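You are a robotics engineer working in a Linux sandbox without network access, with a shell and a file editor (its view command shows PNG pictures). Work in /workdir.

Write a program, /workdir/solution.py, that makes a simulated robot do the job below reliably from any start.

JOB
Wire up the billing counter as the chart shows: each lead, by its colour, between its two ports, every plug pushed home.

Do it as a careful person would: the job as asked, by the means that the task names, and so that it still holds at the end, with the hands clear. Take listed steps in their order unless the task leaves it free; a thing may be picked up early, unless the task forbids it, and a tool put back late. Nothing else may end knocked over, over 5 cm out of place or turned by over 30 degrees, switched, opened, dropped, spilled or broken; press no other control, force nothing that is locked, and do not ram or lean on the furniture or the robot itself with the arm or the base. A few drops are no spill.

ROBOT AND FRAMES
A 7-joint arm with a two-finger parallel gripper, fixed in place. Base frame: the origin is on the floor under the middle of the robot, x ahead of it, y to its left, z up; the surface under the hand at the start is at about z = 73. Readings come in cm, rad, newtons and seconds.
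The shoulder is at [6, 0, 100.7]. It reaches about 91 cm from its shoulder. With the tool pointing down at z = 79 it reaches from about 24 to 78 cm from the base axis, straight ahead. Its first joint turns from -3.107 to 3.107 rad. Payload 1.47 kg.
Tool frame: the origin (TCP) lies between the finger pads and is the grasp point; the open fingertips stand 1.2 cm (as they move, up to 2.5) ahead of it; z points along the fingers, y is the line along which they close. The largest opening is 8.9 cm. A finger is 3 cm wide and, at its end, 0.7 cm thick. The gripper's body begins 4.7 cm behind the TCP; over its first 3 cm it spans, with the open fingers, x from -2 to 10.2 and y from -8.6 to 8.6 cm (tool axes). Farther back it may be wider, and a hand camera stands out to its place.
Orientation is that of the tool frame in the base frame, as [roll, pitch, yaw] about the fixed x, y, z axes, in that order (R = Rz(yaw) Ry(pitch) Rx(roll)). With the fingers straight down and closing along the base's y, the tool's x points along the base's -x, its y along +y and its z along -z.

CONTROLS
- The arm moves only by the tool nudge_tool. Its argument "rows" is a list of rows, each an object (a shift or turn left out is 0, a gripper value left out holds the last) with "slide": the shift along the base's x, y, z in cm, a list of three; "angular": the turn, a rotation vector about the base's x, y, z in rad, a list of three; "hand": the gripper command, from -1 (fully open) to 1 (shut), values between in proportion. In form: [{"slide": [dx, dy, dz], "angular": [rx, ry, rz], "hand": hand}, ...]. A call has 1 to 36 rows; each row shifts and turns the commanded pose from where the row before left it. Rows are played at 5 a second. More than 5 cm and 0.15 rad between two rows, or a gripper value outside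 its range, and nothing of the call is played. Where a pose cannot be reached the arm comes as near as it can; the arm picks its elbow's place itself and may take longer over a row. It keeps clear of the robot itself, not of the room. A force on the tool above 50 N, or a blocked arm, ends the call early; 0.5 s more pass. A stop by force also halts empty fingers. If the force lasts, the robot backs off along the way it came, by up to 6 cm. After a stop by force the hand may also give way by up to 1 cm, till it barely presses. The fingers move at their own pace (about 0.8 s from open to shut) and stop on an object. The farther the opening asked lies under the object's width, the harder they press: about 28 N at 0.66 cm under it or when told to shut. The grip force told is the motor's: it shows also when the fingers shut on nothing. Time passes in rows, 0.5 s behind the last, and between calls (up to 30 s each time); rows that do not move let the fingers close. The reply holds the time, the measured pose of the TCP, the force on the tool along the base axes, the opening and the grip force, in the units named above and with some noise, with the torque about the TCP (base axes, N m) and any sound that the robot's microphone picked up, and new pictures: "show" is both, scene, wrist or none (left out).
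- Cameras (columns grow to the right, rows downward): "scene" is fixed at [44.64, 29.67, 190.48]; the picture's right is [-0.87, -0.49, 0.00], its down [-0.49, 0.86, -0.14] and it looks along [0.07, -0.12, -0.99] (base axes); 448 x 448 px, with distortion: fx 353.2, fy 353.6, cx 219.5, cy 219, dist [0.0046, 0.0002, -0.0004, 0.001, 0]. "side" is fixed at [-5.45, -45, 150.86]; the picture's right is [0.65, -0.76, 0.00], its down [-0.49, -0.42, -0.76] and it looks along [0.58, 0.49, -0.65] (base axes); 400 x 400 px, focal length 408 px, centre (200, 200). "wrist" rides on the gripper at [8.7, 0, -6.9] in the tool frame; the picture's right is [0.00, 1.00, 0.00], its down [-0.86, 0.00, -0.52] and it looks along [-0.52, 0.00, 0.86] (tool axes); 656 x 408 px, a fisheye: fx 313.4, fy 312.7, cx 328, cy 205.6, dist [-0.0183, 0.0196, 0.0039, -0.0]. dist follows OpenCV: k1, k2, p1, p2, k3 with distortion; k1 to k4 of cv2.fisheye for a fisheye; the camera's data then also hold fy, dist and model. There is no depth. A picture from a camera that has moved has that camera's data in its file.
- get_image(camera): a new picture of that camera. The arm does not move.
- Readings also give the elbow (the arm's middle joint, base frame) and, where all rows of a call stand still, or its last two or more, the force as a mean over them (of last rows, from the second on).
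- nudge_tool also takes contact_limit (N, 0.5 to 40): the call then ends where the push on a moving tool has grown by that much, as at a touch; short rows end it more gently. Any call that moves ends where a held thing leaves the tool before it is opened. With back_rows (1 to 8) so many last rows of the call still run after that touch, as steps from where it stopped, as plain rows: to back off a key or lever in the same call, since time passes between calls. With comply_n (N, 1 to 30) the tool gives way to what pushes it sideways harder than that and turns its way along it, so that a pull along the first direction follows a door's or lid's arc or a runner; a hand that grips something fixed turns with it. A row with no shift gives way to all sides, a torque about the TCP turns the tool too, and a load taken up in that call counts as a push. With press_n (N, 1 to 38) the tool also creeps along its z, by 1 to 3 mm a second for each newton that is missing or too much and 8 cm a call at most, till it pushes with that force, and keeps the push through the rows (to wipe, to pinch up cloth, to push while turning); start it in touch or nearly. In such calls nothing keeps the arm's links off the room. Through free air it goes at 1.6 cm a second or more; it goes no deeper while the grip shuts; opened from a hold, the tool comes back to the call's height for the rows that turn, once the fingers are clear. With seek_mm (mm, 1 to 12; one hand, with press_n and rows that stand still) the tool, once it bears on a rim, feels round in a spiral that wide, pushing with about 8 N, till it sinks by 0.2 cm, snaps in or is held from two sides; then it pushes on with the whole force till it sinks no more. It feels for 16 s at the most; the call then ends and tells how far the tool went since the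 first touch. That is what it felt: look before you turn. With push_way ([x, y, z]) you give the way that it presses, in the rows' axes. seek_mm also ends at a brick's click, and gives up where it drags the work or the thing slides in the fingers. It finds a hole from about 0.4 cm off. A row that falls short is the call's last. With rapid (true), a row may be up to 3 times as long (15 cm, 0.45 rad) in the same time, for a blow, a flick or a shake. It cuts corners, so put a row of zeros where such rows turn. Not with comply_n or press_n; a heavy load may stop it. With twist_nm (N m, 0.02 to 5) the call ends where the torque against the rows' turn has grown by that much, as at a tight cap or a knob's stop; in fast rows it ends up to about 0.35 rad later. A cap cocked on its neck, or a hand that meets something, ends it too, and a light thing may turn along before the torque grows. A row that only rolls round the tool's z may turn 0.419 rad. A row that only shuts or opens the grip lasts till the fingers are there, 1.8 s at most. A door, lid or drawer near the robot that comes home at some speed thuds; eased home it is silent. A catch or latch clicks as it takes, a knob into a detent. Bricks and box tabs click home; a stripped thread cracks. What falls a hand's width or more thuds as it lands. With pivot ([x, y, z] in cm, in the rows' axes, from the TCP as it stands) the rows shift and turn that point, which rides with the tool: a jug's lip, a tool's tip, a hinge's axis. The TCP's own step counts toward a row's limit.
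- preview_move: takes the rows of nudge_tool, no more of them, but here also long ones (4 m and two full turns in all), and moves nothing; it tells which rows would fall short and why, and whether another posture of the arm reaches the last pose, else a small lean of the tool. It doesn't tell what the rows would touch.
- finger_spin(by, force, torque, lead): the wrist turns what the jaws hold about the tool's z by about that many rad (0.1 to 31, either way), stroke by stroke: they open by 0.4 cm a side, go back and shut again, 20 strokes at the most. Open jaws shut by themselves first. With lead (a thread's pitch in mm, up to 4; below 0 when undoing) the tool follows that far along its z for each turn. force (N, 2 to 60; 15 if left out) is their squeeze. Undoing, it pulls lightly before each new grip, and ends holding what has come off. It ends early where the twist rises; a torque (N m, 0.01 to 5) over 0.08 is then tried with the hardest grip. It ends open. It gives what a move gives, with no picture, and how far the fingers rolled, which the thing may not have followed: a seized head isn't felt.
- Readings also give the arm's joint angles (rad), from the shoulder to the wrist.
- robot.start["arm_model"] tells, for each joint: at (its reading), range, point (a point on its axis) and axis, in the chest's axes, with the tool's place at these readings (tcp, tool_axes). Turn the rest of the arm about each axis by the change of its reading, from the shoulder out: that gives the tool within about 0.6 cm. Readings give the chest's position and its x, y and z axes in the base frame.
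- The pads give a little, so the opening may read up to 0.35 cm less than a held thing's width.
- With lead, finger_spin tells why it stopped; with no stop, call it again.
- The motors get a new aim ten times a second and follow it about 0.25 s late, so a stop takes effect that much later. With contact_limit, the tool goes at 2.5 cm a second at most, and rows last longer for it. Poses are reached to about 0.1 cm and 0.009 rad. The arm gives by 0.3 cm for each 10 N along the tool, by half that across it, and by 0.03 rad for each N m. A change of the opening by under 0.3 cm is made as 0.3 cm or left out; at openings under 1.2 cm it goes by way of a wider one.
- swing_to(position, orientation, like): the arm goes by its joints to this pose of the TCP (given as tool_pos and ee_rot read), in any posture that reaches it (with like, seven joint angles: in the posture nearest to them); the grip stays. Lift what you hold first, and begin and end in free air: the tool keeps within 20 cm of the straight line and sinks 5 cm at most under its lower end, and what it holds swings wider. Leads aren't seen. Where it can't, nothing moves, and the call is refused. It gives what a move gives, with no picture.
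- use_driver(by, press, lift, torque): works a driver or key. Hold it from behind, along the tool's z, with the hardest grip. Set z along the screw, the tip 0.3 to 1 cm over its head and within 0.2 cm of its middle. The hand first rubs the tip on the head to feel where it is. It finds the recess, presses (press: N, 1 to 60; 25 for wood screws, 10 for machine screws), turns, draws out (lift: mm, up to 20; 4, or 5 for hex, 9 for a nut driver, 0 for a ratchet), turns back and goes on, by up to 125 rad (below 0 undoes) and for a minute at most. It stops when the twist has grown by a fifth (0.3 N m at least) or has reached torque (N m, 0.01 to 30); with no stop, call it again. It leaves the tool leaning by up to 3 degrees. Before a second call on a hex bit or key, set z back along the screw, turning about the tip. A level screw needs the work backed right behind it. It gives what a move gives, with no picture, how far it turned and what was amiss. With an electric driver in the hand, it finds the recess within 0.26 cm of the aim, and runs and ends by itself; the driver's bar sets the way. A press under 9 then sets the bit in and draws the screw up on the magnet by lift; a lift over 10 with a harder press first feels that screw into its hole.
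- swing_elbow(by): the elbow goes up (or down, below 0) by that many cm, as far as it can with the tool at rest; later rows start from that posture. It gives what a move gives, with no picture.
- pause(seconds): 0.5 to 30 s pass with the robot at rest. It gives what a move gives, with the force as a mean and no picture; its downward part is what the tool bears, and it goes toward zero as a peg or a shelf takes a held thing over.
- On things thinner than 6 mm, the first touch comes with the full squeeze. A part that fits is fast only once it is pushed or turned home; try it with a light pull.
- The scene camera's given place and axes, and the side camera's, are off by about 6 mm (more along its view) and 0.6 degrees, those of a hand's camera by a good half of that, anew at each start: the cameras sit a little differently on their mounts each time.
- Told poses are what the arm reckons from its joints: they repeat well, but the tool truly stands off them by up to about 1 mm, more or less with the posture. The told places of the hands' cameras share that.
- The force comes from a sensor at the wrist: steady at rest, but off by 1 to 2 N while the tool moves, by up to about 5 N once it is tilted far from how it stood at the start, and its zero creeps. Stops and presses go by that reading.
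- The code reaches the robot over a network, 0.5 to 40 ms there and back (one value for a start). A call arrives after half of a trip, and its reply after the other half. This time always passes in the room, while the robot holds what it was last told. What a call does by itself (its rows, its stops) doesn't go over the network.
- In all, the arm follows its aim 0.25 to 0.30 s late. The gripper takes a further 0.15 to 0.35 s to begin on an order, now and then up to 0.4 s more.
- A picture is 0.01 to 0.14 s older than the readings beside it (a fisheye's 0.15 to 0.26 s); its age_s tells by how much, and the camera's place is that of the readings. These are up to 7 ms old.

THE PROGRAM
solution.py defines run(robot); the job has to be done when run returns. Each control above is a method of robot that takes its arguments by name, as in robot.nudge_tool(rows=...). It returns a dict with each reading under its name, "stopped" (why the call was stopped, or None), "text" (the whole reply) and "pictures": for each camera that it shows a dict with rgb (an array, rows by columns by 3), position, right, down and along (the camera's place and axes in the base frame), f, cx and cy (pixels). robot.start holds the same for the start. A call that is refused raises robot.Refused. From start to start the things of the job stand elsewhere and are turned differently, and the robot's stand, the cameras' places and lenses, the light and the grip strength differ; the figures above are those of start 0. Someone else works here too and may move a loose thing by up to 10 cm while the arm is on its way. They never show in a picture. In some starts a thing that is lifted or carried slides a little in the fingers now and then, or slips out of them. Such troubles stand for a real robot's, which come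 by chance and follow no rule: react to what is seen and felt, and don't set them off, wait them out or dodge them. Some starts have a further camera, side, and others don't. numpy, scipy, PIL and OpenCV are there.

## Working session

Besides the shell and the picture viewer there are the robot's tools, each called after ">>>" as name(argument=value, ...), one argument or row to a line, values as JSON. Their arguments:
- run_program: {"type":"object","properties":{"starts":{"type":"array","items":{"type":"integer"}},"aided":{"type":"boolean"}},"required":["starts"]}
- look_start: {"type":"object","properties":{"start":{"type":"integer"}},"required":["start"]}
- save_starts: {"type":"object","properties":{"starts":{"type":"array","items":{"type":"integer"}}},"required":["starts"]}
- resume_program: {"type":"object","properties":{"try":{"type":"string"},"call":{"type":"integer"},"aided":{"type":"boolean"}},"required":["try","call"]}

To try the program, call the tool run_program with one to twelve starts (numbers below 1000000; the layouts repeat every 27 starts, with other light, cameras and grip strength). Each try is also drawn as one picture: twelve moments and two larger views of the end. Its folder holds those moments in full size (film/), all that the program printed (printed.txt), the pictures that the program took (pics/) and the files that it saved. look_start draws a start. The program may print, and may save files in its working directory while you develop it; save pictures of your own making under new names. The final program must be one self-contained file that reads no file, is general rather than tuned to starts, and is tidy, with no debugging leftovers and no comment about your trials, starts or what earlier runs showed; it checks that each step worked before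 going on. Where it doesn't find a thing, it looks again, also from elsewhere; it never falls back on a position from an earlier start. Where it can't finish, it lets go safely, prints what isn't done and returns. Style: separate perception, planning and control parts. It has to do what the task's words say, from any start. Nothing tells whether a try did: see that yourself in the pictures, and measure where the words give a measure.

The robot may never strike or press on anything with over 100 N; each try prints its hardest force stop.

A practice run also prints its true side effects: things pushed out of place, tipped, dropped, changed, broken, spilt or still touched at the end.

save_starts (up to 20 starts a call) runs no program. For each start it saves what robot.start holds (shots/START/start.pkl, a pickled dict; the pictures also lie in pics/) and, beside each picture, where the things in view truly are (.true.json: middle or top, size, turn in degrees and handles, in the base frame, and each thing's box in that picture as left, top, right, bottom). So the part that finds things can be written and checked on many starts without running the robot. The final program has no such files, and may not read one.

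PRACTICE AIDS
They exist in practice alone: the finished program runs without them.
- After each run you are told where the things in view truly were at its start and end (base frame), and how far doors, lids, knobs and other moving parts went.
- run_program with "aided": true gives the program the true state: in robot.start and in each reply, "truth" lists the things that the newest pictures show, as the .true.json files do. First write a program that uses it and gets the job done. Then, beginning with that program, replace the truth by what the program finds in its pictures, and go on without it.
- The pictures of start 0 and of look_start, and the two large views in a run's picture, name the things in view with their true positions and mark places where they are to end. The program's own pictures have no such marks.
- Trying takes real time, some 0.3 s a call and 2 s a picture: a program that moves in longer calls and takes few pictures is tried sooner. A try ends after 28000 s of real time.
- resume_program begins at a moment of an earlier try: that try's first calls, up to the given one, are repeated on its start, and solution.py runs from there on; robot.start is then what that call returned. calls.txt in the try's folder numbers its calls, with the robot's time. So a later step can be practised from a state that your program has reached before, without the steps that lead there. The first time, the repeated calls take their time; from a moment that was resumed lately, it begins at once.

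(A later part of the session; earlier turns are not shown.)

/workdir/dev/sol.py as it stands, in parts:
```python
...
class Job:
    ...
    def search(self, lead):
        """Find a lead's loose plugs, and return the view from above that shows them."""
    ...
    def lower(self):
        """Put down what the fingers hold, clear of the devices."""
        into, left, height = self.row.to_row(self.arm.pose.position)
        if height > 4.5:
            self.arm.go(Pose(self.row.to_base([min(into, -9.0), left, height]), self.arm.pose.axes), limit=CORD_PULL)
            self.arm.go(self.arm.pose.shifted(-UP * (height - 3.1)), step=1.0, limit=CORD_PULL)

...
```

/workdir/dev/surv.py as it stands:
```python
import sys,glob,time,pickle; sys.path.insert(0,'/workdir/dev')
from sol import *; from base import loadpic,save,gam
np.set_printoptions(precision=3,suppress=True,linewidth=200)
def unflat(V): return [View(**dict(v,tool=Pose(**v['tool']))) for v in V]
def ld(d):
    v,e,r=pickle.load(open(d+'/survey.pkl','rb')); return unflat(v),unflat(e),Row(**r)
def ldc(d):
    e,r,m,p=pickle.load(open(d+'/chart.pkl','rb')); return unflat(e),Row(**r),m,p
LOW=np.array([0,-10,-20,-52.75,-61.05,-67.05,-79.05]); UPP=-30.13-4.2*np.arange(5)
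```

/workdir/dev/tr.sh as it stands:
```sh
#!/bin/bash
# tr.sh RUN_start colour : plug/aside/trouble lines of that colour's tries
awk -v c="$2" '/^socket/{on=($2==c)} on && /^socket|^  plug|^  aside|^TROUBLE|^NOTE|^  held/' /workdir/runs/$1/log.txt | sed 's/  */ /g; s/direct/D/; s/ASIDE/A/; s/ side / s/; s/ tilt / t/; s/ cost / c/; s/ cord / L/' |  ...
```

```bash
cd /workdir; python3 dev/sm.py 034 | cut -c1-260; for s in 29 34; do echo == $s; grep -n -B9 -A5 "50 N\|force on the tool rose\|above" runs/034_start$s/log.txt | cut -c1-230 | head -24; done
```

```text
27 S15/11S30/12 gr.26+ gr.24+ ye.21+ ye.27+ bl.11+ bl.28+ pu.18+ pu.17+ OR~ re.22+ re.24+ or.21+ or.19+ ch [-0.06 0.04 f0.84]
28 S14/12 pu.25+ pu.21+ RE~ gr.26+ gr.23+ or.11+ or.19+ re.19+ re^.20+ YE~ YE!(can be reached) YE!(can't be reached) bl.20+ bl.20+ ye.19+ ye~!(plug as planned) ye~ ye~ ye.21+ ch [-0.10 0.03 f0.90]
29 S15/12 gr.27+ gr.17+ OR~ re.22+ re.19+ or.21+ or.2+ BL~ pu.20+ pu.26+ ye.21+ ye.22+ bl.21+ bl.13+ ch [-0.07 0.06 f0.85]
30 S16/12 ye.21+ ye.s17+ PU~ bl.20+ bl.19+ pu..s2s2+ pu.19+ RE~ gr!(down on something) gr~!(the arm's reach) gr~ OR~ re.26+ re..s1s1+ GR~ or..s19+ or~ or..28+ gr.s2s2+ gr..18+ ch [-0.10 0.08 f0.82]
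31 S16/12 pu.19+ pu.26+ ye.19+ ye.19+ bl.19+ bl.19+ RE~ gr.18+ gr.25+ or.18+ or.24+ re.18+ re.20+ ch [-0.05 0.03 f0.88]
32 S16/12 BL~ pu.25+ pu.27+ RE~ gr.21+ gr.16+ OR~ re.20+ re.18+ or^.19+ or~ or.35+ YE~ bl.18+ bl.14+ ye.19+ ye~ ye.25+ ch [-0.05 0.06 f0.88]
33 S16/12 gr.21+ gr.20+ or.25+ or.15+ re.20+ re.18+ BL~ ye.20+ ye~ ye.21+ PU~ bl.19+ bl.26+ pu.20+ pu.25+ ch [-0.09 0.05 f0.88]
34 S15/12 bl.22+ bl.25+ pu%!(between the fingers) pu---~ pu^.21+ pu.20+ ye.19+ ye~ ye.19+ RE~ gr.18+ gr.26+ re.19+ re.21+ or.20+ or.25+ ch [-0.05 0.04 f0.82]
35 S15/12 gr.26+ gr.18+ re.20+ re~ re^%s2s2+ or.26+ or.31+ BL~ pu.20+ pu.26+ bl.19+ bl.22+ ye.24+ ye~ ye%20+ ch [-0.05 0.02 f0.85]
36 S15/12 YE~ bl.22+ bl.20+ pu.20+ pu{pull [ 1. -3. -2.]}!(caught on something) pu~ pu~ ye.20+ PU~ ye~!(down on something) ye~!(down on something) ye~{pull [2. 2. 0.]}!(caught on something) RE~ gr.26+ gr.22+ or.18+ or.20+ re.21+ re.18+ ye~{pull [3. 2. 0.]}!(ca
37 S14/12 gr.20+ gr.24+ or.28+ or.19+ re.25+ re^.20+ BL~ pu.20+ pu.28+ YE~ bl.21+ bl.19+ ye.21+ ye~ ye.19+ ch [-0.27 0.04 f0.83]
38 S16/12 BL~ pu.19+ pu.22+ bl.18+ bl~ bl~ bl.!(the arm's reach) RE~ gr.22+ gr.24+ re.18+ re~{pull [3. 2. 1.]}!(caught on something) re~{pull [ 0. -0. -4.]}!(caught on something) re~ or~ RE~ or.26+ or.21+ BL~ ye.20+ ye.18+ bl---.26+ re!(plug as planned) re^..s
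== 29
250-   play 8 {'press_n': 10.0, 'push_way': [0.999999882645519, 0.00048446769568479654, 0.0], 'comply_n': 2, 'pivot': [3.6504300347008636, 0.10411504674368847, -2.3971333799052856]} t522.2 p[ 58.19 -22.42  79.54] q[-1.37  0.79  1.
251-  out [ 0.5  -0.   -0.04] [-10.   -0.4   2.9]  
252-  out [ 0.5  -0.   -0.04] [-10.   -0.4   2.9]  
253-   play 8 {'press_n': 20.0, 'push_way': [0.999999882645519, 0.00048446769568479654, 0.0], 'comply_n': 2, 'pivot': [3.6262188943634497, 0.11050425618502893, -2.4333214259088862]} t524.4 p[ 58.5  -22.42  79.55] q[-1.36  0.8   1.
254-  out [ 0.19 -0.   -0.05] [-20.2   0.6   4. ]  
255-   play 8 {'press_n': 26.0, 'push_way': [0.999999882645519, 0.00048446769568479654, 0.0], 'comply_n': 2, 'pivot': [3.626327585491921, 0.10687798264291218, -2.4333214259088862]} t526.5 p[ 58.53 -22.41  79.58] q[-1.35  0.8   1.0
256-  out [ 0.18 -0.   -0.07] [-28.4   0.8   3.5]  
257-   play 8 {'press_n': 32.0, 'push_way': [0.999999882645519, 0.00048446769568479654, 0.0], 'comply_n': 2, 'pivot': [3.6045415063565045, 0.0925603805053296, -2.466057770445499]} t528.7 p[ 58.51 -22.41  79.52] q[-1.36  0.79  1.  
258-  out [ 0.16  0.   -0.03] [-32.8  -0.2   3.4]  
259:   play 8 {'press_n': 38.0, 'push_way': [0.999999882645519, 0.00048446769568479654, 0.0], 'comply_n': 2, 'pivot': [3.645825190756899, 0.08954816944748764, -2.404717785115702]} t530.4 p[ 58.82 -22.36  79.6 ] q[-1.37  0.78  1.  
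260-  out [-0.24 -0.03 -0.17] [-1.1 -1.5  1.6]  SNAP
261:   play 8 {'press_n': 1.0, 'push_way': [0.999999882645519, 0.00048446769568479654, 0.0], 'comply_n': 2, 'pivot': [3.739707789470064, 0.04307323842925991, -2.2573121555887816]} t532.5 p[ 58.89 -22.4   79.65] q[-1.36  0.79  1.  
262:   play 1 {} t533.9 p[ 58.9  -22.4   79.65] q[-1.36  0.79  1.    1.97 -0.93  0.65 -2.98] F[ 0.1 -0.5  0.4] g2.8  ['stops so far: 1, the hardest at 50 N']
263:   play 3 {'contact_limit': 5.0} t535.5 p[ 58.24 -22.32  82.12] q[-1.41  0.74  1.07  2.   -0.88  0.68 -3.01] F[ 0.1 -0.4  0.4] g2.8  ['stops so far: 1, the hardest at 50 N']
264:   play 2 {'contact_limit': 5.0} t538.8 p[ 58.31 -22.41  89.  ] q[-1.55  0.73  1.29  1.95 -0.83  0.86 -3.04] F[ 0.1 -0.7  0.3] g2.8  ['stops so far: 1, the hardest at 50 N']
265:   play 5 {'contact_limit': 5.0} t540.6 p[ 55.88 -22.31  90.43] q[-1.65  0.41  1.28  2.18 -0.84  0.58 -2.39] F[-0.1 -0.3  0.6] g8.84  ['stops so far: 1, the hardest at 50 N']
266:   play 4 {'show': 'wrist'} t542.0 p[ 55.9  -22.3   90.44] q[-1.65  0.41  1.28  2.18 -0.84  0.58 -2.39] F[ 0.  -0.2  0.6] g8.84  ['stops so far: 1, the hardest at 50 N']
267-  seated 0.09 0.92 orange 0.0 k 37
268-socket BLUE for purple 542.0
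269:   play 4 {'contact_limit': 5.0} t549.6 p[ 40.04 -22.25  97.06] q[-2.41  0.58  2.02  2.22 -0.55  1.24 -2.53] F[ 0.2 -0.3  0.4] g8.84  ['stops so far: 1, the hardest at 50 N']
270:   swing t553.8 p[39.99 27.07 97.04] q[ 0.6  -0.11  0.07  2.15  0.01  1.1  -2.48] F[ 0.1 -0.4  0.4] g8.84  ['stops so far: 1, the hardest at 50 N']
271:   play 4 {'show': 'wrist'} t555.1 p[40.   27.04 97.03] q[ 0.6  -0.11  0.07  2.15  0.01  1.1  -2.48] F[ 0.1 -0.3  0.3] g8.84  ['stops so far: 1, the hardest at 50 N']
272-  plug [-5.95 26.76] 0.08 0.87 cord 36 -> 44 ASIDE cost 5.8 at -0.6 w2.2 o3.8 side 1 tilt 0.25 k 38
273-  plug [-5.95 26.76] 0.08 0.87 cord 36 -> 14 ASIDE cost 5.8 at -0.6 w2.2 o3.8 side 1 tilt 0.25 k 39
== 34
112-   play 1 {'contact_limit': 5.0} t255.2 p[27.24 35.69 97.03] q[ 0.99 -0.18  0.05  2.22  0.01  1.1  -2.9 ] F[ 0.3  0.1 -0.2] g3.48  
113-   play 4 {'contact_limit': 5.0} t261.9 p[33.48 47.1  89.03] q[ 0.99  0.19  0.07  2.12 -0.14  0.6  -2.74] F[ 0.2  0.  -0.3] g3.48  
114-   play 5 {'contact_limit': 5.0, 'show': 'wrist'} t265.9 p[33.38 47.   81.89] q[ 1.05  0.33  0.    2.17 -0.18  0.41 -2.71] F[0.5 0.  0.2] g3.48  
115-  plug [-8.47  9.64] -0.03 0.92 cord 36 -> 19 direct cost 2.1 at -1.0 w1.8 o3.4 side 1 tilt 0.25 k 16
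116-   play 1 {'contact_limit': 10} t267.9 p[33.08 46.73 78.94] q[ 1.06  0.39 -0.01  2.18 -0.2   0.35 -2.66] F[0.2 0.4 0.2] g3.48  
117-   play 5 {'contact_limit': 6} t269.6 p[33.06 46.74 76.06] q[ 1.07  0.46 -0.02  2.19 -0.24  0.26 -2.63] F[0.5 0.1 2.9] g3.51  
118-   play 2 {} t270.6 p[33.02 46.76 76.03] q[ 1.07  0.46 -0.02  2.19 -0.24  0.26 -2.63] F[ 1.  -0.2  3.5] g3.51  
119-   play 2 {} t271.5 p[33.08 46.79 76.02] q[ 1.06  0.46 -0.02  2.18 -0.23  0.27 -2.63] F[ 0.4 -0.3  3.7] g3.51  
120-   play 2 {} t272.5 p[33.06 46.77 76.04] q[ 1.08  0.46 -0.03  2.18 -0.24  0.27 -2.61] F[1.1 0.1 3.8] g3.51  
121:   play 1 {} t274.2 p[33.04 46.89 76.4 ] q[ 1.08  0.45 -0.04  2.19 -0.25  0.25 -2.6 ] F[ 0.5 -1.9  5.6] g1.81 stopped in row 1: the force on the tool passed its limit at 50 N (the  ['stops so far: 1, the hardest at 50 N', 'sto
122:   play 2 {'contact_limit': 6.0} t275.5 p[32.99 46.83 78.17] q[ 1.06  0.41 -0.01  2.19 -0.24  0.3  -2.62] F[ 0.2 -0.2 -0.3] g1.89  ['stops so far: 1, the hardest at 50 N']
123:   play 5 {'contact_limit': 6.0} t279.9 p[33.12 46.8  87.73] q[ 1.01  0.2   0.06  2.16 -0.19  0.54 -2.69] F[ 0.1  0.  -0.2] g1.89  ['stops so far: 1, the hardest at 50 N']
124:   play 5 {'contact_limit': 6.0} t284.3 p[26.58 54.   87.67] q[ 1.13  0.31  0.11  1.99 -0.26  0.61 -2.5 ] F[ 0.4 -0.4 -0.2] g1.89  ['stops so far: 1, the hardest at 50 N']
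125:   play 5 {'contact_limit': 6.0} t288.2 p[28.65 56.07 79.78] q[ 1.16  0.53  0.05  1.92 -0.29  0.46 -2.48] F[ 0.1 -0.2 -0.2] g1.89  ['stops so far: 1, the hardest at 50 N']
126:   play 4 {'contact_limit': 10, 'show': 'wrist'} t289.6 p[28.62 56.06 79.81] q[ 1.16  0.53  0.05  1.92 -0.29  0.46 -2.48] F[ 0.  -0.1 -0.2] g1.89  ['stops so far: 1, the hardest at 50 N']
127-  held [ 0.01 -0.17] drop -1.51 pitch -0.59 fit 0.38 port [ 0.03 -0.02] 0.96 k 17
128-TROUBLE the plug sits badly between the fingers
129-socket purple 2 try 2 289.6
130:   play 3 {'contact_limit': 5.0} t293.9 p[28.59 56.04 89.03] q[ 1.11  0.37  0.11  1.87 -0.24  0.67 -2.54] F[ 0.3 -0.3 -0.4] g1.89  ['stops so far: 1, the hardest at 50 N']
131:   play 2 {'contact_limit': 5.0} t295.8 p[29.39 56.9  90.46] q[ 1.15  0.33  0.07  1.93 -0.36  0.55 -2.44] F[ 0.2 -0.3 -0.3] g8.88  ['stops so far: 1, the hardest at 50 N']
132:   play 4 {'show': 'wrist'} t297.1 p[29.39 56.9  90.45] q[ 1.15  0.33  0.07  1.93 -0.36  0.55 -2.44] F[ 0.1 -0.3 -0.2] g8.88  ['stops so far: 1, the hardest at 50 N']
133-  seated -0.39 0.0 purple 0.0 k 18
134:   play 1 {'contact_limit': 5.0} t299.4 p[26.6  59.71 90.53] q[ 1.25  0.39  0.03  1.84 -0.36  0.59 -2.38] F[ 0.3 -0.3  0. ] g8.88  ['stops so far: 1, the hardest at 50 N']
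135:   play 4 {'show': 'wrist'} t300.8 p[26.64 59.69 90.55] q[ 1.25  0.39  0.03  1.84 -0.36  0.59 -2.38] F[ 0.5 -0.2  0. ] g8.88  ['stops so far: 1, the hardest at 50 N']
```

```bash
cd /workdir; python3 dev/sm.py 034 | grep "^3[68]" | cut -c230-700; bash dev/tr.sh 034_start36 yellow | cut -c1-100 | awk '/^ plug/{l=$0;next}{if(l)print l;l="";print}'
```

```text
re.18+ ye~{pull [3. 2. 0.]}!(caught on something) pu.33+ ye~{pull [3. 2. 0.]}!(caught on something) ye~{pull [1. 3. 0.]}!(caught on something) ye~ ye.18+ ch [-0.12 0.26 f0.86]
26+ re!(plug as planned) re^..s.!(into its port) re---~{pull [4. 3. 0.]}!(caught on something) re.17+ ch [-0.14 0.13 f0.88]
socket yellow 2 try 1 539.0
 plug [-6.94 35.52] -0.14 0.92 L36 -> 10 D c1.4 at -0.6 w1.7 o3.3 s1 t0.25 k 38
 held [ 0.01 -0.01] drop 0.06 pitch 0.03 fit 0.74 port [ 0.02 -0.01] 0.72 k 39
socket yellow 1 try 1 684.9
 plug [-5.87 46.51] 1.05 0.91 L36 -> 35 A c32.9 at -2.0 w1.7 o2.6 s-1 t0.50 k 45
 aside to [-7. 33.52] 0.72 c5.1 turn -0.34
TROUBLE the fingers came down on something
socket yellow 1 try 2 716.1
 plug [-5.84 46.57] 1.06 0.91 L36 -> 35 A c38.7 at -2.0 w1.7 o2.6 s-1 t0.50 k 47
 aside to [-7. 33.52] 0.72 c5.1 turn -0.34
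TROUBLE the fingers came down on something
socket yellow 1 try 3 761.3
 plug [-5.8 46.56] 1.05 0.9 L36 -> 35 A c36.8 at -9.5 w0.4 o1.6 s-1 t0.00 k 50
 aside to [-13. 40.52] 0.7 c19.7 turn -0.38
NOTE pull [2. 2. 0.]
TROUBLE the lead caught on something
socket yellow 1 try 4 1299.7
 plug [-5.89 46.82] 1.11 0.94 L36 -> 35 A c37.2 at -11.4 w0.4 o1.6 s-1 t0.00 k 90
 aside to [-13. 40.52] 0.72 c30.4 turn -0.43
NOTE pull [3. 2. 0.]
TROUBLE the lead caught on something
socket yellow 1 try 5 1438.2
 plug [-5.18 46.47] 1.06 0.88 L36 -> 35 A c36.8 at -8.5 w0.4 o1.6 s-1 t0.00 k 96
 aside to [-14. 40.52] 0.59 c29.3 turn -0.49
NOTE pull [3. 2. 0.]
TROUBLE the lead caught on something
socket yellow 1 try 6 1489.8
 plug [-4.48 46.27] 0.99 0.87 L36 -> 35 A c38.6 at -15.4 w0.4 o1.6 s-1 t0.00 k 98
 aside to [-7. 32.52] 1.39 c45.1 turn 0.16
NOTE pull [1. 3. 0.]
TROUBLE the lead caught on something
socket yellow 1 try 7 1549.3
 plug [-2.46 44.72] 0.73 0.92 L23 -> 35 A c13.8 at -5.5 w0.4 o1.6 s-1 t0.00 k 100
 aside to [-7. 36.52] 1.06 c23.5 turn 0.33
socket yellow 1 try 8 1607.3
 plug [-6.72 36.69] 1.04 0.92 L36 -> 35 D c3.5 at -0.6 w1.7 o3.3 s1 t0.25 k 103
 held [-0.07 0.05] drop 0.11 pitch 0.02 fit 0.74 port [0. 0.04] 0.83 k 104
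```

```bash
cd /workdir/dev; grep -n "^socket\|aside to" ../runs/034_start36/log.txt | head -12 | cut -c1-80; ls ../runs/034_start36 | grep "^k" | sed -n 1,14p | tr '\n' ' '; python3 kv.py 3 0.62 034_start36:1,3,4,35,43,45,50,99,100
```

```text
32:socket YELLOW for blue 103.8
41:  aside to [-7.   35.52] -0.42 cost 2.5 turn 0.2
58:socket blue 2 try 1 157.2
98:socket blue 1 try 1 219.1
132:socket purple 2 try 1 277.2
166:socket purple 1 try 1 331.4
193:socket purple 1 try 2 391.9
205:  aside to [-14.    17.52] -0.64 cost 14.7 turn -0.55
217:socket purple 1 try 3 441.3
241:  aside to [-14.    16.52] 1.23 cost 21.3 turn 0.4
255:socket yellow 2 try 1 539.0
290:socket PURPLE for yellow 607.0
k001_plug.pkl k002_plug.pkl k003_plug.pkl k004_aside.pkl k005_plug.pkl k006_plug.pkl k007_plug.pkl k008_plug.pkl k009_plug.pkl k010_held.pkl k011_seated.pkl k012_plug.pkl k013_plug.pkl k014_held.pkl 
```

View /workdir/tmp/s.png

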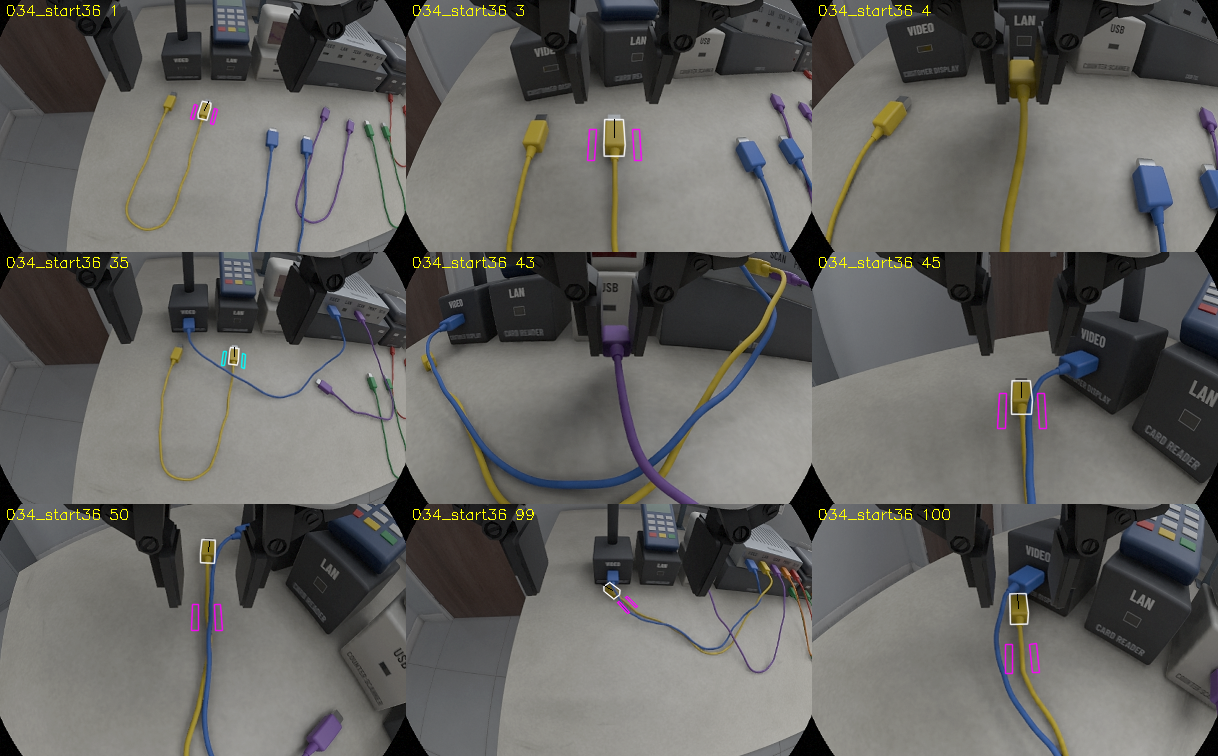

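```bash
cd /workdir; cat > dev/drag.py <<'E'
import re,glob,numpy as np
rows=[]
for f in sorted(glob.glob('/workdir/runs/02[0268]_*/log.txt')+glob.glob('/workdir/runs/034_*/log.txt')):
    blocks=re.split(r'^socket ',open(f).read(),flags=re.M)[1:]
    for a,b in zip(blocks,blocks[1:]):
        ha,hb=a.split()[:2],b.split()[:2]
        if ha[1]=='2' and hb==[ha[0],'1']:
            P=lambda t:[tuple(map(float,m)) for m in re.findall(r'plug \[\s*(\S+)\s+(\S+?)\s*\] (\S+) \S+ cord \d+ -> (\S+)',t)]
            pa,pb=P(a),P(b)
            if len(pa)<5 or not pb: continue
            first=pa[-1]; sec=max(pa[:4],key=lambda p:abs(p[1]-first[1])); aft=pb[-1] if len(pb)<3 else pb[0]
            s=np.sign(sec[1]-first[3]); d=np.hypot(sec[0]+4,sec[1]-first[3])
            rows.append((d,abs(first[1]-first[3]),aft[0]-sec[0],s*(aft[1]-sec[1]),s*sec[2],s*aft[2],np.hypot(aft[0]+4,aft[1]-first[3])))
R=np.array(sorted(rows)); np.set_printoptions(precision=2,suppress=True,linewidth=200)
print(len(R),'dist carried d_into d_lat h0 h1 dist_after')
for lo,hi in ((0,10),(10,15),(15,20),(20,24),(24,28),(28,32),(32,36),(36,40),(40,60)):
    r=R[(R[:,0]>=lo)&(R[:,0]<hi)]
    if len(r): print(lo,hi,len(r),r.mean(0),r.std(0)[2:])
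E
python3 dev/drag.py
```

```text
207 dist carried d_into d_lat h0 h1 dist_after
0 10 6 [9.25 5.21 0.22 0.04 0.27 0.37 9.15] [0.33 0.16 0.41 0.25 0.76]
10 15 26 [13.18  5.34  0.21  0.09 -0.11  0.08 13.17] [0.26 0.32 0.26 0.21 1.47]
15 20 64 [17.89  9.43  0.33  0.06 -0.06  0.23 17.86] [0.58 0.44 0.33 0.28 1.31]
20 24 30 [22.17 12.91  0.1   0.01  0.24  0.45 22.15] [0.17 0.22 0.23 0.19 1.16]
24 28 10 [25.59 17.03  0.12 -0.01  0.06  0.53 25.54] [0.4  0.44 0.29 0.32 1.47]
28 32 5 [29.34 19.41  3.14 -4.35  0.1   0.39 24.32] [3.99 5.63 0.11 0.26 7.05]
32 36 16 [34.78 26.4   0.54 -0.64  0.11  1.07 34.01] [0.45 0.43 0.45 0.17 0.85]
36 40 39 [38.04 28.35  0.39 -0.98  0.09  1.22 37.  ] [0.95 1.14 0.35 0.14 0.98]
40 60 11 [41.47 30.17 -0.24 -3.1   0.04  1.31 38.34] [1.4  1.81 0.57 0.16 0.89]
```

```bash
cd /workdir; cat > dev/tq.sh <<'E'
#!/bin/bash
bash /workdir/dev/tr.sh $1 $2 | cut -c1-110 | awk '/^ plug/{l=$0;next}{if(l)print l;l="";print}'
E
bash dev/tq.sh 034_start38 blue; bash dev/tq.sh 034_start38 red;  grep -B6 -A3 "TROUBLE a pose was out" runs/034_start38/log.txt | cut -c1-200 | sed "s/'push_way.*} t/ t/"
```

```text
socket blue 2 try 1 269.2
 plug [-17.02 5.22] -0.31 0.93 L20 -> 14 D c1.4 at -0.6 w2.2 o3.8 s1 t0.25 k 20
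 held [-0.06 0.05] drop 0.13 pitch 0.03 fit 0.76 port [0. 0.01] 0.79 k 21
socket blue 1 try 1 326.6
 plug [-13.35 21.23] 0.37 1.0 L36 -> 44 A c14.6 at -13.2 w0.4 o1.6 s-1 t0.00 k 24
 aside to [-14. 15.31] 1.46 c41.4 turn 0.78
socket blue 1 try 2 377.6
 plug [-17.38 16.05] 1.36 0.91 L36 -> 44 A c6.0 at -0.6 w2.2 o3.8 s-1 t0.25 k 27
 aside to [-14. 27.31] 0.83 c4.9 turn -0.88
socket blue 1 try 3 440.6
 plug [-13.94 27.43] 0.69 0.93 L36 -> 44 D c1.6 at -0.6 w2.2 o3.8 s1 t0.25 k 30
 held [-0.07 0.07] drop 0.06 pitch -0.00 fit 0.76 port [-0.13 -0.16] 0.87 k 31
TROUBLE a pose was out of the arm's reach
socket blue 1 try 4 1390.2
 plug [-9.76 27.35] 0.5 0.92 L36 -> 44 D c1.4 at -0.4 w2.2 o3.8 s1 t0.43 k 102
 held [-0.04 0.07] drop 0.10 pitch 0.01 fit 0.79 port [0.05 0.01] 0.81 k 103
socket red 2 try 1 705.6
 plug [ -9.64 -24. ] -0.56 0.9 L36 -> -35 D c1.6 at -0.6 w1.4 o3.0 s-1 t0.25 k 51
 held [-0.04 -0.05] drop 0.08 pitch 0.05 fit 0.82 port [ 0.01 -0.01] 0.93 k 52
socket red 1 try 1 766.8
 plug [ -5. -16.29] 0.14 0.95 L36 -> -3 A c35.0 at -11.5 w0.4 o1.6 s-1 t0.00 k 56
 aside to [ -9. -20.69] 0.83 c20.9 turn 0.72
NOTE pull [3. 2. 1.]
TROUBLE the lead caught on something
socket red 1 try 2 821.0
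 plug [ -4.75 -17.46] 0.1 0.92 L36 -> -3 A c31.0 at -1.4 w1.4 o3.0 s-1 t0.25 k 58
 aside to [ -7. -29.69] -0.52 c14.7 turn -0.26
NOTE pull [ 0. -0. -4.]
TROUBLE the lead caught on something
socket red 1 try 3 871.8
 plug [ -6.82 -17.66] 0.23 0.93 L36 -> -3 A c15.6 at -16.2 w0.4 o1.6 s-1 t0.00 k 60
 aside to [-10. -22.69] 1.01 c44.1 turn 0.73
socket red 1 try 4 1465.6
 plug [-11.76 -19.69] 0.18 0.91 L36 -> -3 D c8.2 at -0.6 w1.4 o2.3 s-1 t0.25 DETOUR4.5 k 106
TROUBLE the fingers did not close on the plug as planned
socket red 1 try 5 1504.8
 plug [-14.82 -17.65] -0.22 0.91 L36 -> -3 D c7.0 at -0.4 w1.4 o3.0 s-1 t0.43 DETOUR4.5 k 109
 held [-0.08 -0.32] drop -0.20 pitch 0.05 fit 0.76 port [-0.03 -0.03] 0.82 k 111
 held [-0. -0.33] drop -0.20 pitch 0.05 fit 0.76 port [-0.03 -0. ] 0.79 k 112
 held [ 0.03 -0.31] drop -0.18 pitch 0.05 fit 0.76 port [-0.01 -0. ] 0.82 k 113
TROUBLE a red plug did not go into its port
socket red 1 try 6 1654.9
 plug [-15.37 -17.15] -0.16 0.88 L36 -> -3 A c12.3 at -5.4 w0.4 o1.6 s-1 t0.00 k 119
 aside to [-18. -18.69] 0.53 c112.9 turn 0.57
NOTE pull [4. 3. 0.]
TROUBLE the lead caught on something
socket red 1 try 7 1726.7
 plug [-15.93 -15.49] 0.3 0.89 L36 -> -3 D c2.6 at -1.4 w1.4 o3.0 s-1 t0.25 k 121
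 held [-0.06 0.09] drop 0.10 pitch 0.00 fit 0.67 port [ 0. -0.01] 0.82 k 122
   play 10 {'contact_limit': 6.0} t491.1 p[47.29 44.54 80.96] q[ 3.06 -1.25 -1.73  1.71 -1.52  1.39 -1.52] F[-0.6 -0.6  0.3] g2.2  
   play 2 {'contact_limit': 6.0} t493.0 p[50.21 44.44 79.44] q[ 3.06 -1.41 -1.65  1.64 -1.67  1.48 -1.58] F[-0.6 -0.1  0.3] g2.2  
   play 4 {'contact_limit': 10, 'show': 'wrist'} t494.4 p[50.19 44.43 79.41] q[ 3.06 -1.43 -1.63  1.63 -1.68  1.5  -1.58] F[-0.3 -0.2  0.4] g2.2  
  held [-0.07  0.07] drop 0.06 pitch -0.00 fit 0.76 port [-0.13 -0.16] 0.87 k 31
   play 5 {'contact_limit': 8} t495.7 p[51.31 44.27 79.39] q[ 3.06 -1.47 -1.6   1.6  -1.71  1.53 -1.61] F[-0.3 -0.4  0.2] g2.2  
   play 3 {'contact_limit': 8} t496.7 p[51.75 44.22 79.37] q[ 3.06 -1.47 -1.6   1.6  -1.72  1.52 -1.61] F[-0.7 -0.4  0.2] g2.2  
TROUBLE a pose was out of the arm's reach
   play 1 {'contact_limit': 6.0} t497.9 p[50.18 44.44 79.45] q[ 3.06 -1.46 -1.6   1.63 -1.71  1.53 -1.59] F[-0.3 -0.6  0.1] g2.2  
   play 2 {'contact_limit': 6.0} t499.8 p[47.29 44.45 80.9 ] q[ 3.04 -1.45 -1.57  1.72 -1.69  1.57 -1.53] F[-0.5 -0.4  0.3] g2.2  
   play 10 {'contact_limit': 6.0} t507.9 p[41.57 26.76 80.94] q[ 2.27 -1.52 -1.5   2.42 -1.67  1.41 -2.26] F[-0.3 -0.3  0.4] g2.2  
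```

```bash
cd /workdir; awk '/socket blue 1 try 3/{f=1} f{print} /held/{if(f)exit}' runs/034_start38/log.txt | cut -c1-150 | sed "s/{'contact_limit': //; s/ F\[.*//"; cd dev;  python3 kv.py 3 0.62 034_start38:22,24,56,58,106,107,109,110,111
```

```text
socket blue 1 try 3 440.6
   play 3 5.0} t445.5 p[41.46 26.74 89.07] q[-0.67 -0.47  1.33  2.46  0.7   0.66  2.82]
   play 4 5.0} t449.3 p[39.94 26.7  96.92] q[-0.68 -0.41  1.21  2.15  0.41  1.17  2.66]
   swing t456.2 p[39.95 12.83 97.03] q[ 0.36 -0.36  0.    2.39 -0.    1.11 -2.78]
   play 4 {'show': 'wrist'} t457.6 p[39.99 12.82 96.95] q[ 0.36 -0.36  0.    2.39 -0.    1.11 -2.78]
  plug [-14.04  27.47] 0.7 0.89 cord 36 -> 44 direct cost 1.7 at -0.6 w2.2 o3.8 side 1 tilt 0.25 k 29
   play 1 5.0} t460.7 p[39.99 12.82 96.96] q[ 0.36 -0.36  0.    2.39 -0.    1.11 -2.78]
   play 5 5.0} t467.8 p[41.54 26.72 89.05] q[ 0.53 -0.12  0.13  2.49 -0.04  0.52 -2.95]
   play 5 5.0, 'show': 'wrist'} t473.4 p[41.51 26.67 81.95] q[ 2.29 -0.56 -1.72  2.46 -1.07  0.57 -2.45]
  plug [-13.94  27.43] 0.69 0.93 cord 36 -> 44 direct cost 1.6 at -0.6 w2.2 o3.8 side 1 tilt 0.25 k 30
   play 1 10} t475.6 p[41.57 26.7  78.93] q[ 2.44 -0.56 -1.91  2.45 -1.17  0.5  -2.37]
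   play 5 6} t477.3 p[41.68 26.68 75.99] q[ 2.57 -0.61 -2.05  2.42 -1.31  0.48 -2.25]
   play 2 {} t478.3 p[41.64 26.67 75.98] q[ 2.57 -0.61 -2.05  2.42 -1.31  0.48 -2.25]
   play 1 {} t479.7 p[41.63 26.68 75.95] q[ 2.57 -0.62 -2.06  2.42 -1.31  0.47 -2.25]
   play 2 6.0} t481.2 p[41.59 26.7  77.9 ] q[ 2.49 -0.58 -1.96  2.44 -1.23  0.5  -2.33]
   play 2 6.0} t483.0 p[41.56 26.67 80.95] q[ 2.35 -0.54 -1.79  2.46 -1.08  0.53 -2.42]
   play 10 6.0} t491.1 p[47.29 44.54 80.96] q[ 3.06 -1.25 -1.73  1.71 -1.52  1.39 -1.52]
   play 2 6.0} t493.0 p[50.21 44.44 79.44] q[ 3.06 -1.41 -1.65  1.64 -1.67  1.48 -1.58]
   play 4 10, 'show': 'wrist'} t494.4 p[50.19 44.43 79.41] q[ 3.06 -1.43 -1.63  1.63 -1.68  1.5  -1.58]
  held [-0.07  0.07] drop 0.06 pitch -0.00 fit 0.76 port [-0.13 -0.16] 0.87 k 31
```

View /workdir/tmp/s.png

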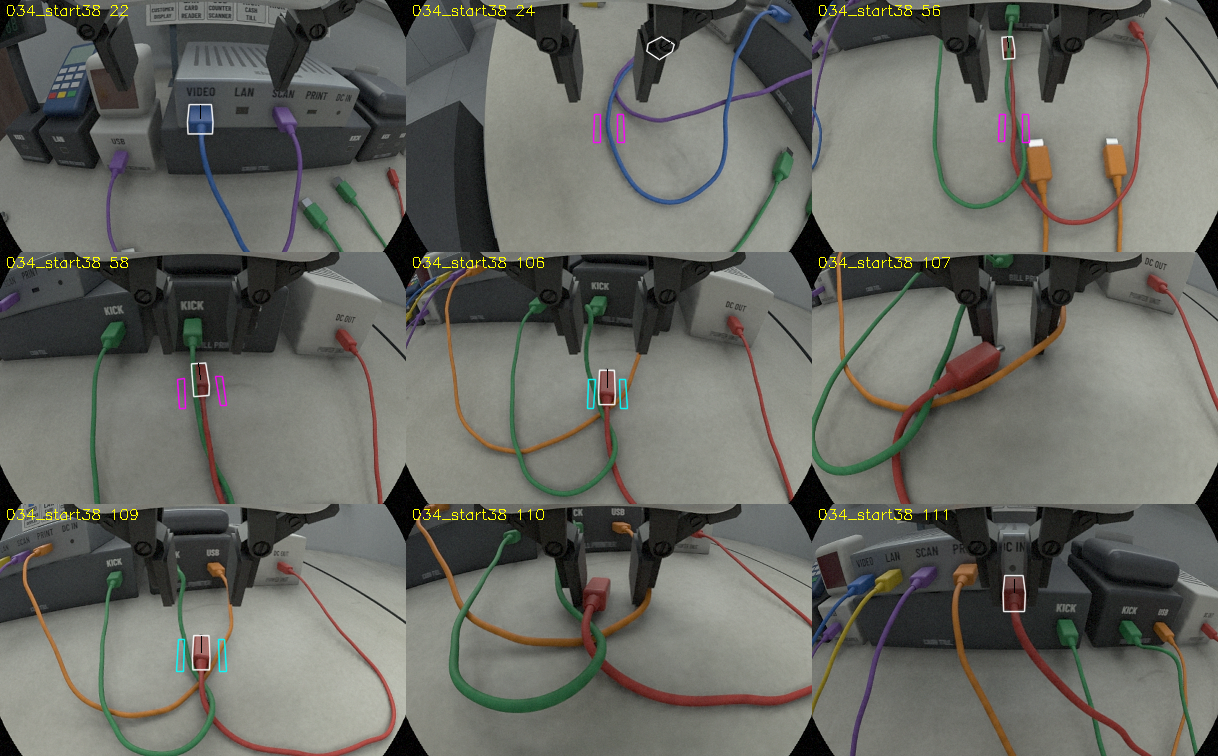

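```bash
cd /workdir; bash dev/tq.sh 034_start38 RED | head -12; bash dev/tr.sh 034_start38 red | head -6 | cut -c1-100; cd dev;  python3 kv.py 3 0.62 034_start38:32,35,36,41,44,47
```

```text
socket RED for green 513.0
 plug [ -4.82 -19.13] -0.39 0.9 L36 -> -3 A c6.0 at -0.6 w1.4 o3.0 s-1 t0.25 k 34
 aside to [ -7. -13.69] -0.16 c3.0 turn 0.39
socket RED for orange 999.8
 plug [-12.03 -19.64] 0.0 0.98 L36 -> -3 A c19.2 at -10.2 w0.4 o1.6 s-1 t0.00 k 71
 aside to [-15. -23.69] 0.94 c47.2 turn 0.77
socket red 2 try 1 705.6
 plug [ -5.32 -16.08] 0.11 0.95 L36 -> -3 A c18.6 at -13.3 w0.4 o1.6 s1 t0.00 k 47
 plug [ -5.32 -16.08] 0.11 0.95 L36 -> -35 A c18.6 at -13.3 w0.4 o1.6 s1 t0.00 k 48
 plug [ -9.69 -23.97] -0.57 0.88 L36 -> -3 D c1.6 at -0.6 w1.4 o3.0 s-1 t0.25 k 49
 plug [ -9.69 -23.97] -0.57 0.88 L36 -> -35 D c1.6 at -0.6 w1.4 o3.0 s-1 t0.25 k 50
 plug [ -9.64 -24. ] -0.56 0.9 L36 -> -35 D c1.6 at -0.6 w1.4 o3.0 s-1 t0.25 k 51
```

View /workdir/tmp/s.png

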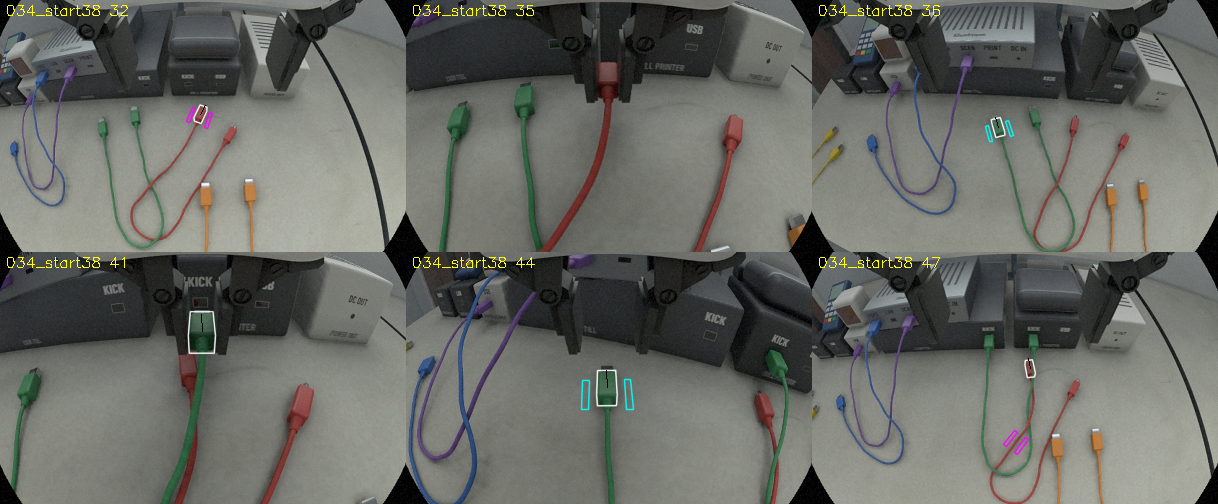

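```bash
cd /workdir; cat > dev/back.py <<'E'
import re,glob,numpy as np
rows=[]
P=lambda t:[(float(a),float(b),float(c),k,w) for a,b,c,k,w in re.findall(r'plug \[\s*(\S+)\s+(\S+?)\s*\] (\S+) \S+ cord \d+ -> \S+ (\S+) cost \S+ at (\S+)',t)]
for f in sorted(glob.glob('/workdir/runs/02[68]_*/log.txt')+glob.glob('/workdir/runs/034_*/log.txt')):
    blocks=re.split(r'^socket ',open(f).read(),flags=re.M)[1:]
    for i,a in enumerate(blocks):
        m=re.search(r'aside to \[\s*(\S+)\s+(\S+?)\s*\] (\S+) cost (\S+) turn (\S+)',a)
        if not m or 'TROUBLE' in a: continue
        col=a.split()[0]; s=P(a)[-1]; t=np.array(list(map(float,m.groups())))
        nxt=next((b for b in blocks[i+1:] if b.split()[0].lower()==col.lower() and P(b)),None)
        if not nxt: continue
        e=min(P(nxt)[:4],key=lambda p:np.hypot(p[0]-t[0],p[1]-t[1]))
        print(f.split('/')[3][2:],col[:3],a.split()[1][:1],'at',s[4],'from %5.1f %5.1f %5.2f'%s[:3],'move %5.1f %5.1f turn %5.2f'%(t[0]-s[0],t[1]-s[1],t[4]),'err %5.1f %5.1f %5.2f'%(e[0]-t[0],e[1]-t[1],e[2]-t[2]))
E
python3 dev/back.py | sort -k2,2 -k3,3 | sed 's/_start/_/' | awk '$5>-3' 
```

```text
4_29 BLU f at -0.6 from  -6.0  26.9  0.08 move  -4.0   0.8 turn -0.08 err   0.1   0.1 -0.18
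4_32 BLU f at -0.6 from -15.4  12.5  0.32 move   1.4   3.0 turn -0.25 err   0.2  -0.2 -0.12
4_33 BLU f at -0.6 from -18.6  14.6 -0.23 move   7.6   6.9 turn  0.23 err  -0.0  -0.0 -0.08
4_35 BLU f at 0.9 from -14.4  22.0 -0.13 move  -0.6  -9.5 turn -0.04 err   0.0  -0.1  0.32
4_37 BLU f at -0.6 from  -7.0  36.2 -0.00 move  -4.0   1.1 turn  0.00 err   0.2   0.0  0.00
4_38 BLU f at -0.4 from -13.8  27.5  0.71 move   3.8  -0.2 turn -0.26 err   0.1  -0.0 -0.05
4_38 BLU f at -1.0 from -17.3  20.2 -0.10 move   0.3 -14.9 turn -0.20 err  -0.1  -0.1  0.33
6_15 BLU f at -0.6 from  -7.7  18.6 -0.19 move   0.7  -4.0 turn  0.19 err  -0.0   0.1  0.16
6_16 BLU f at -0.6 from -13.1  20.8 -0.30 move   6.1  -1.3 turn  0.30 err  -0.0  -0.2  0.24
8_15 BLU f at -0.6 from  -7.7  18.6 -0.19 move   0.7  -4.0 turn  0.19 err  -0.1   0.1  0.18
8_24 BLU f at -0.6 from  -7.9  14.2 -0.11 move  -3.1   2.3 turn  0.11 err   0.2  -0.1  0.07
8_26 BLU f at -0.6 from  -7.7  21.5 -0.34 move  -0.3  -8.0 turn  0.05 err   0.1  -0.0  0.24
4_30 GRE f at -0.4 from -11.0   3.3  0.03 move   1.0   4.0 turn -0.03 err  -0.1   0.1 -0.03
4_27 ORA f at -0.6 from -14.2 -21.4  0.11 move   6.2   3.0 turn -0.11 err  -1.2  -1.5  0.28
4_29 ORA f at -0.6 from -11.3 -27.7 -0.31 move   3.3   3.4 turn  0.31 err   5.0  -3.9 -0.02
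4_30 ORA f at -0.5 from  -3.9 -32.1  0.67 move  -4.1   0.4 turn -0.21 err   0.1   0.1 -0.29
4_32 ORA f at -1.4 from -14.5 -36.1 -0.53 move   5.5   6.6 turn  0.53 err  -0.0  -0.0  0.17
8_26 ORA f at -0.6 from  -9.8 -34.3 -0.99 move   2.8   8.8 turn  0.66 err  -0.3   0.7 -0.10
4_30 PUR f at -0.6 from  -6.9  21.2 -0.30 move  -3.1   9.1 turn  0.30 err   1.3   0.4  0.01
4_33 PUR f at -0.6 from  -6.3  10.3 -0.09 move  -0.7   7.1 turn  0.09 err  -0.1  -0.0 -0.17
4_36 PUR f at -0.4 from -14.1  16.5  0.83 move   7.1   7.0 turn -0.76 err   1.9   2.0 -0.16
4_28 RED f at -0.6 from  -8.9  -5.7 -0.40 move   1.9   2.3 turn  0.40 err   0.0   0.0  0.24
4_30 RED f at -0.6 from  -4.9  -9.7  0.04 move  -2.1   3.0 turn -0.04 err   0.3   0.1 -0.14
4_31 RED f at -0.6 from  -8.1 -13.7 -0.66 move   1.1   5.1 turn  0.58 err   0.1   0.0  0.25
4_32 RED f at -0.6 from  -8.4 -26.2  0.52 move   1.4   4.7 turn -0.22 err   0.2  -0.2 -0.15
4_34 RED f at -0.6 from -10.0 -19.6  0.05 move   2.0   2.0 turn -0.05 err  -0.0  -0.0 -0.08
4_36 RED f at -0.9 from  -2.0 -18.5 -0.62 move  -6.0   5.0 turn  0.39 err   0.1   0.0  0.32
4_38 RED f at -0.6 from  -4.8 -19.1 -0.39 move  -2.2   5.4 turn  0.39 err   1.7  -2.4  0.27
6_16 RED f at -0.6 from  -7.5 -16.1 -0.21 move   0.5   3.5 turn  0.21 err  -0.1  -0.1  0.06
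6_17 RED f at -0.6 from -10.0 -11.5  0.14 move -12.0  -2.0 turn -0.14 err   0.8   0.9 -0.11
8_21 RED f at -0.6 from -14.5  -6.4  0.50 move   7.5   4.1 turn -0.35 err  -0.1  -0.1 -0.32
8_24 RED f at -1.4 from -20.5 -15.2  0.04 move   2.5   4.6 turn -0.04 err   0.1  -0.0 -0.05
8_24 RED f at 0.0 from -21.7 -22.4 -0.13 move   7.7  -0.2 turn  0.13 err  -6.5   7.4  0.15
8_25 RED f at -0.6 from -11.1 -28.1 -0.37 move   4.1   4.6 turn  0.37 err  -0.3  -0.6  0.47
8_26 RED f at -0.6 from  -9.4 -20.8 -0.36 move  -3.6  17.3 turn  0.50 err  -0.4  -0.4 -0.04
4_28 YEL f at -0.6 from  -5.5  51.5 -0.22 move  -8.5   1.1 turn  0.22 err  10.1   6.0  0.08
4_32 YEL f at -0.6 from -10.6  28.9  0.63 move   3.6  -1.4 turn -0.24 err   0.1  -0.0 -0.10
4_36 YEL f at -0.6 from  -8.6  39.9 -0.27 move   1.6  -4.3 turn  0.20 err  -0.0  -0.1  0.27
4_37 YEL f at -0.6 from  -7.1  53.9 -0.24 move  -3.9   0.3 turn  0.24 err   0.1  -0.2  0.25
6_15 YEL f at -0.6 from  -7.6  37.2  0.34 move  -2.4   2.4 turn -0.21 err   0.1   0.1 -0.03
6_16 YEL f at -0.6 from  -5.5  40.6  0.32 move  -1.5  -4.2 turn -0.32 err   0.0  -0.1 -0.11
6_17 YEL f at -0.6 from  -8.0  46.0  0.27 move   1.0  -4.5 turn -0.27 err  -0.2   0.0 -0.07
8_15 YEL f at -0.6 from  -7.7  37.2  0.34 move  -2.3   2.4 turn -0.21 err   0.0   0.2  0.02
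8_21 YEL f at -0.6 from  -5.4  55.6  0.14 move  -1.6   3.0 turn -0.14 err   0.0   0.1 -0.18
8_22 YEL f at -0.6 from -17.8  29.9 -0.45 move  -4.2   0.7 turn  0.29 err   0.2  -0.1  0.30
8_26 YEL f at 1.8 from -13.0  32.6  0.19 move   3.0  -8.1 turn -0.19 err   1.0   0.3 -0.01
4_38 blu 1 at -0.6 from -17.4  16.1  1.36 move   3.4  11.3 turn -0.88 err   0.1   0.1 -0.14
6_17 blu 1 at 0.0 from  -8.5  18.6 -0.90 move   1.5   2.9 turn  0.48 err   0.2  -0.0  0.05
8_23 blu 2 at -2.0 from  -3.9  35.4 -0.15 move  -3.1  -3.0 turn  0.15 err   0.1  -0.1  0.21
4_30 gre 2 at 0.9 from -15.4   2.8  0.05 move   4.4   0.5 turn -0.05 err  -0.0   0.0 -0.03
4_32 ora 1 at -0.6 from -17.2 -43.7 -1.27 move  10.2  12.2 turn  1.00 err   0.8  -0.7  0.50
6_17 ora 1 at -2.0 from -15.3 -26.1 -1.38 move   3.3   5.6 turn  0.65 err  -0.9   2.6  0.07
6_17 ora 1 at 0.9 from -17.3 -31.1 -1.30 move   6.3   7.6 turn  0.76 err  -4.1  -4.5 -0.46
6_17 ora 1 at 1.8 from -15.1 -28.0 -1.36 move   4.1   6.5 turn  0.69 err  -4.3  -4.5 -0.37
8_22 ora 1 at -0.6 from -15.6 -34.9 -1.31 move   8.6   6.5 turn  0.86 err   0.0   0.2  0.19
8_24 ora 1 at -0.6 from  -7.8 -41.3 -1.06 move   0.8   3.8 turn  0.52 err  -0.1   0.1 -0.01
8_26 ora 1 at -0.4 from  -8.3 -39.2 -1.16 move  -1.7   4.7 turn  0.46 err   0.1   0.0  0.14
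6_15 pur 1 at -0.4 from  -7.6  17.5  0.67 move   0.6   5.1 turn -0.33 err   0.0  -0.0 -0.15
6_15 pur 1 at 0.9 from  -6.6  18.4  0.80 move  -0.4 -11.8 turn -0.67 err   0.5   0.7  0.34
8_25 pur 1 at 1.8 from  -7.3  10.6  0.14 move   0.3   5.9 turn -0.14 err   0.1  -0.1  0.09
6_15 red 1 at -2.0 from -12.4 -22.8  0.49 move   4.4  -3.6 turn -0.49 err   0.1   0.2 -0.05
8_15 red 1 at -2.0 from -11.9 -22.7  0.47 move   3.9  -3.7 turn -0.47 err  -0.0   0.3 -0.05
8_24 red 1 at -0.6 from -13.8 -24.1  0.02 move   3.8   2.6 turn -0.02 err   0.5  -0.5 -0.14
4_28 yel 1 at -0.6 from  -6.3  44.9  1.17 move  -0.7  -4.3 turn -0.56 err   0.0  -0.1 -0.30
4_32 yel 1 at -0.6 from -14.4  34.7  1.14 move   7.4 -10.2 turn -0.85 err   0.2   0.1 -0.29
4_33 yel 1 at -0.6 from  -7.5  41.8  1.24 move   0.5  -5.4 turn -0.59 err   0.0  -0.1 -0.07
4_34 yel 1 at -0.6 from -11.3  40.9  1.21 move   4.3  -9.5 turn -0.78 err   0.2  -0.2 -0.02
4_35 yel 1 at -0.6 from -15.7  44.9  1.39 move   8.7  -8.4 turn -0.92 err   0.1  -0.0 -0.07
4_37 yel 1 at -2.0 from  -6.1  57.4  1.05 move  -0.9 -12.1 turn -0.34 err  -0.2  -0.3  0.05
6_15 yel 1 at 1.8 from  -9.9  39.2  1.01 move   2.9  -7.6 turn -0.64 err   0.1  -0.2 -0.02
6_17 yel 1 at -0.6 from  -8.9  53.5  1.23 move   1.9 -13.0 turn -0.40 err   5.8   3.5 -0.46
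8_21 yel 1 at -0.4 from  -6.8  39.0  0.45 move  -5.2  -1.4 turn -0.03 err   3.2   2.4 -0.16
8_21 yel 1 at -0.6 from  -9.0  41.7  0.76 move   1.0  -4.0 turn -0.46 err   0.8   0.5 -0.27
8_21 yel 1 at -0.8 from  -8.7  40.4  0.61 move  -4.3  -0.7 turn -0.10 err   1.9   2.0 -0.08
8_21 yel 1 at -2.0 from  -6.7  58.0  1.29 move  -0.3 -11.3 turn -0.37 err   3.7   2.0  0.29
8_21 yel 1 at 0.0 from  -6.3  40.5 -2.56 move  -2.7   1.1 turn -0.01 err   0.2  -0.1  3.55
8_24 yel 2 at -0.4 from  -3.6  27.3  0.56 move  -6.4  -6.8 turn -0.52 err   4.2   0.2 -0.58
8_24 yel 2 at -0.4 from  -7.0  24.2  0.08 move  -2.0  -4.7 turn -0.08 err   0.2   0.7 -0.06
8_24 yel 2 at -0.4 from  -7.6  18.8 -0.28 move  -2.4   2.7 turn  0.28 err   0.1   0.7  0.09
8_24 yel 2 at -0.6 from  -9.9  22.3 -0.11 move   2.9   2.1 turn  0.11 err  -0.1  -0.5  0.06
8_24 yel 2 at 0.9 from  -5.7  20.8 -0.16 move  -2.3  -2.3 turn  0.16 err   0.2   0.2  0.00
```

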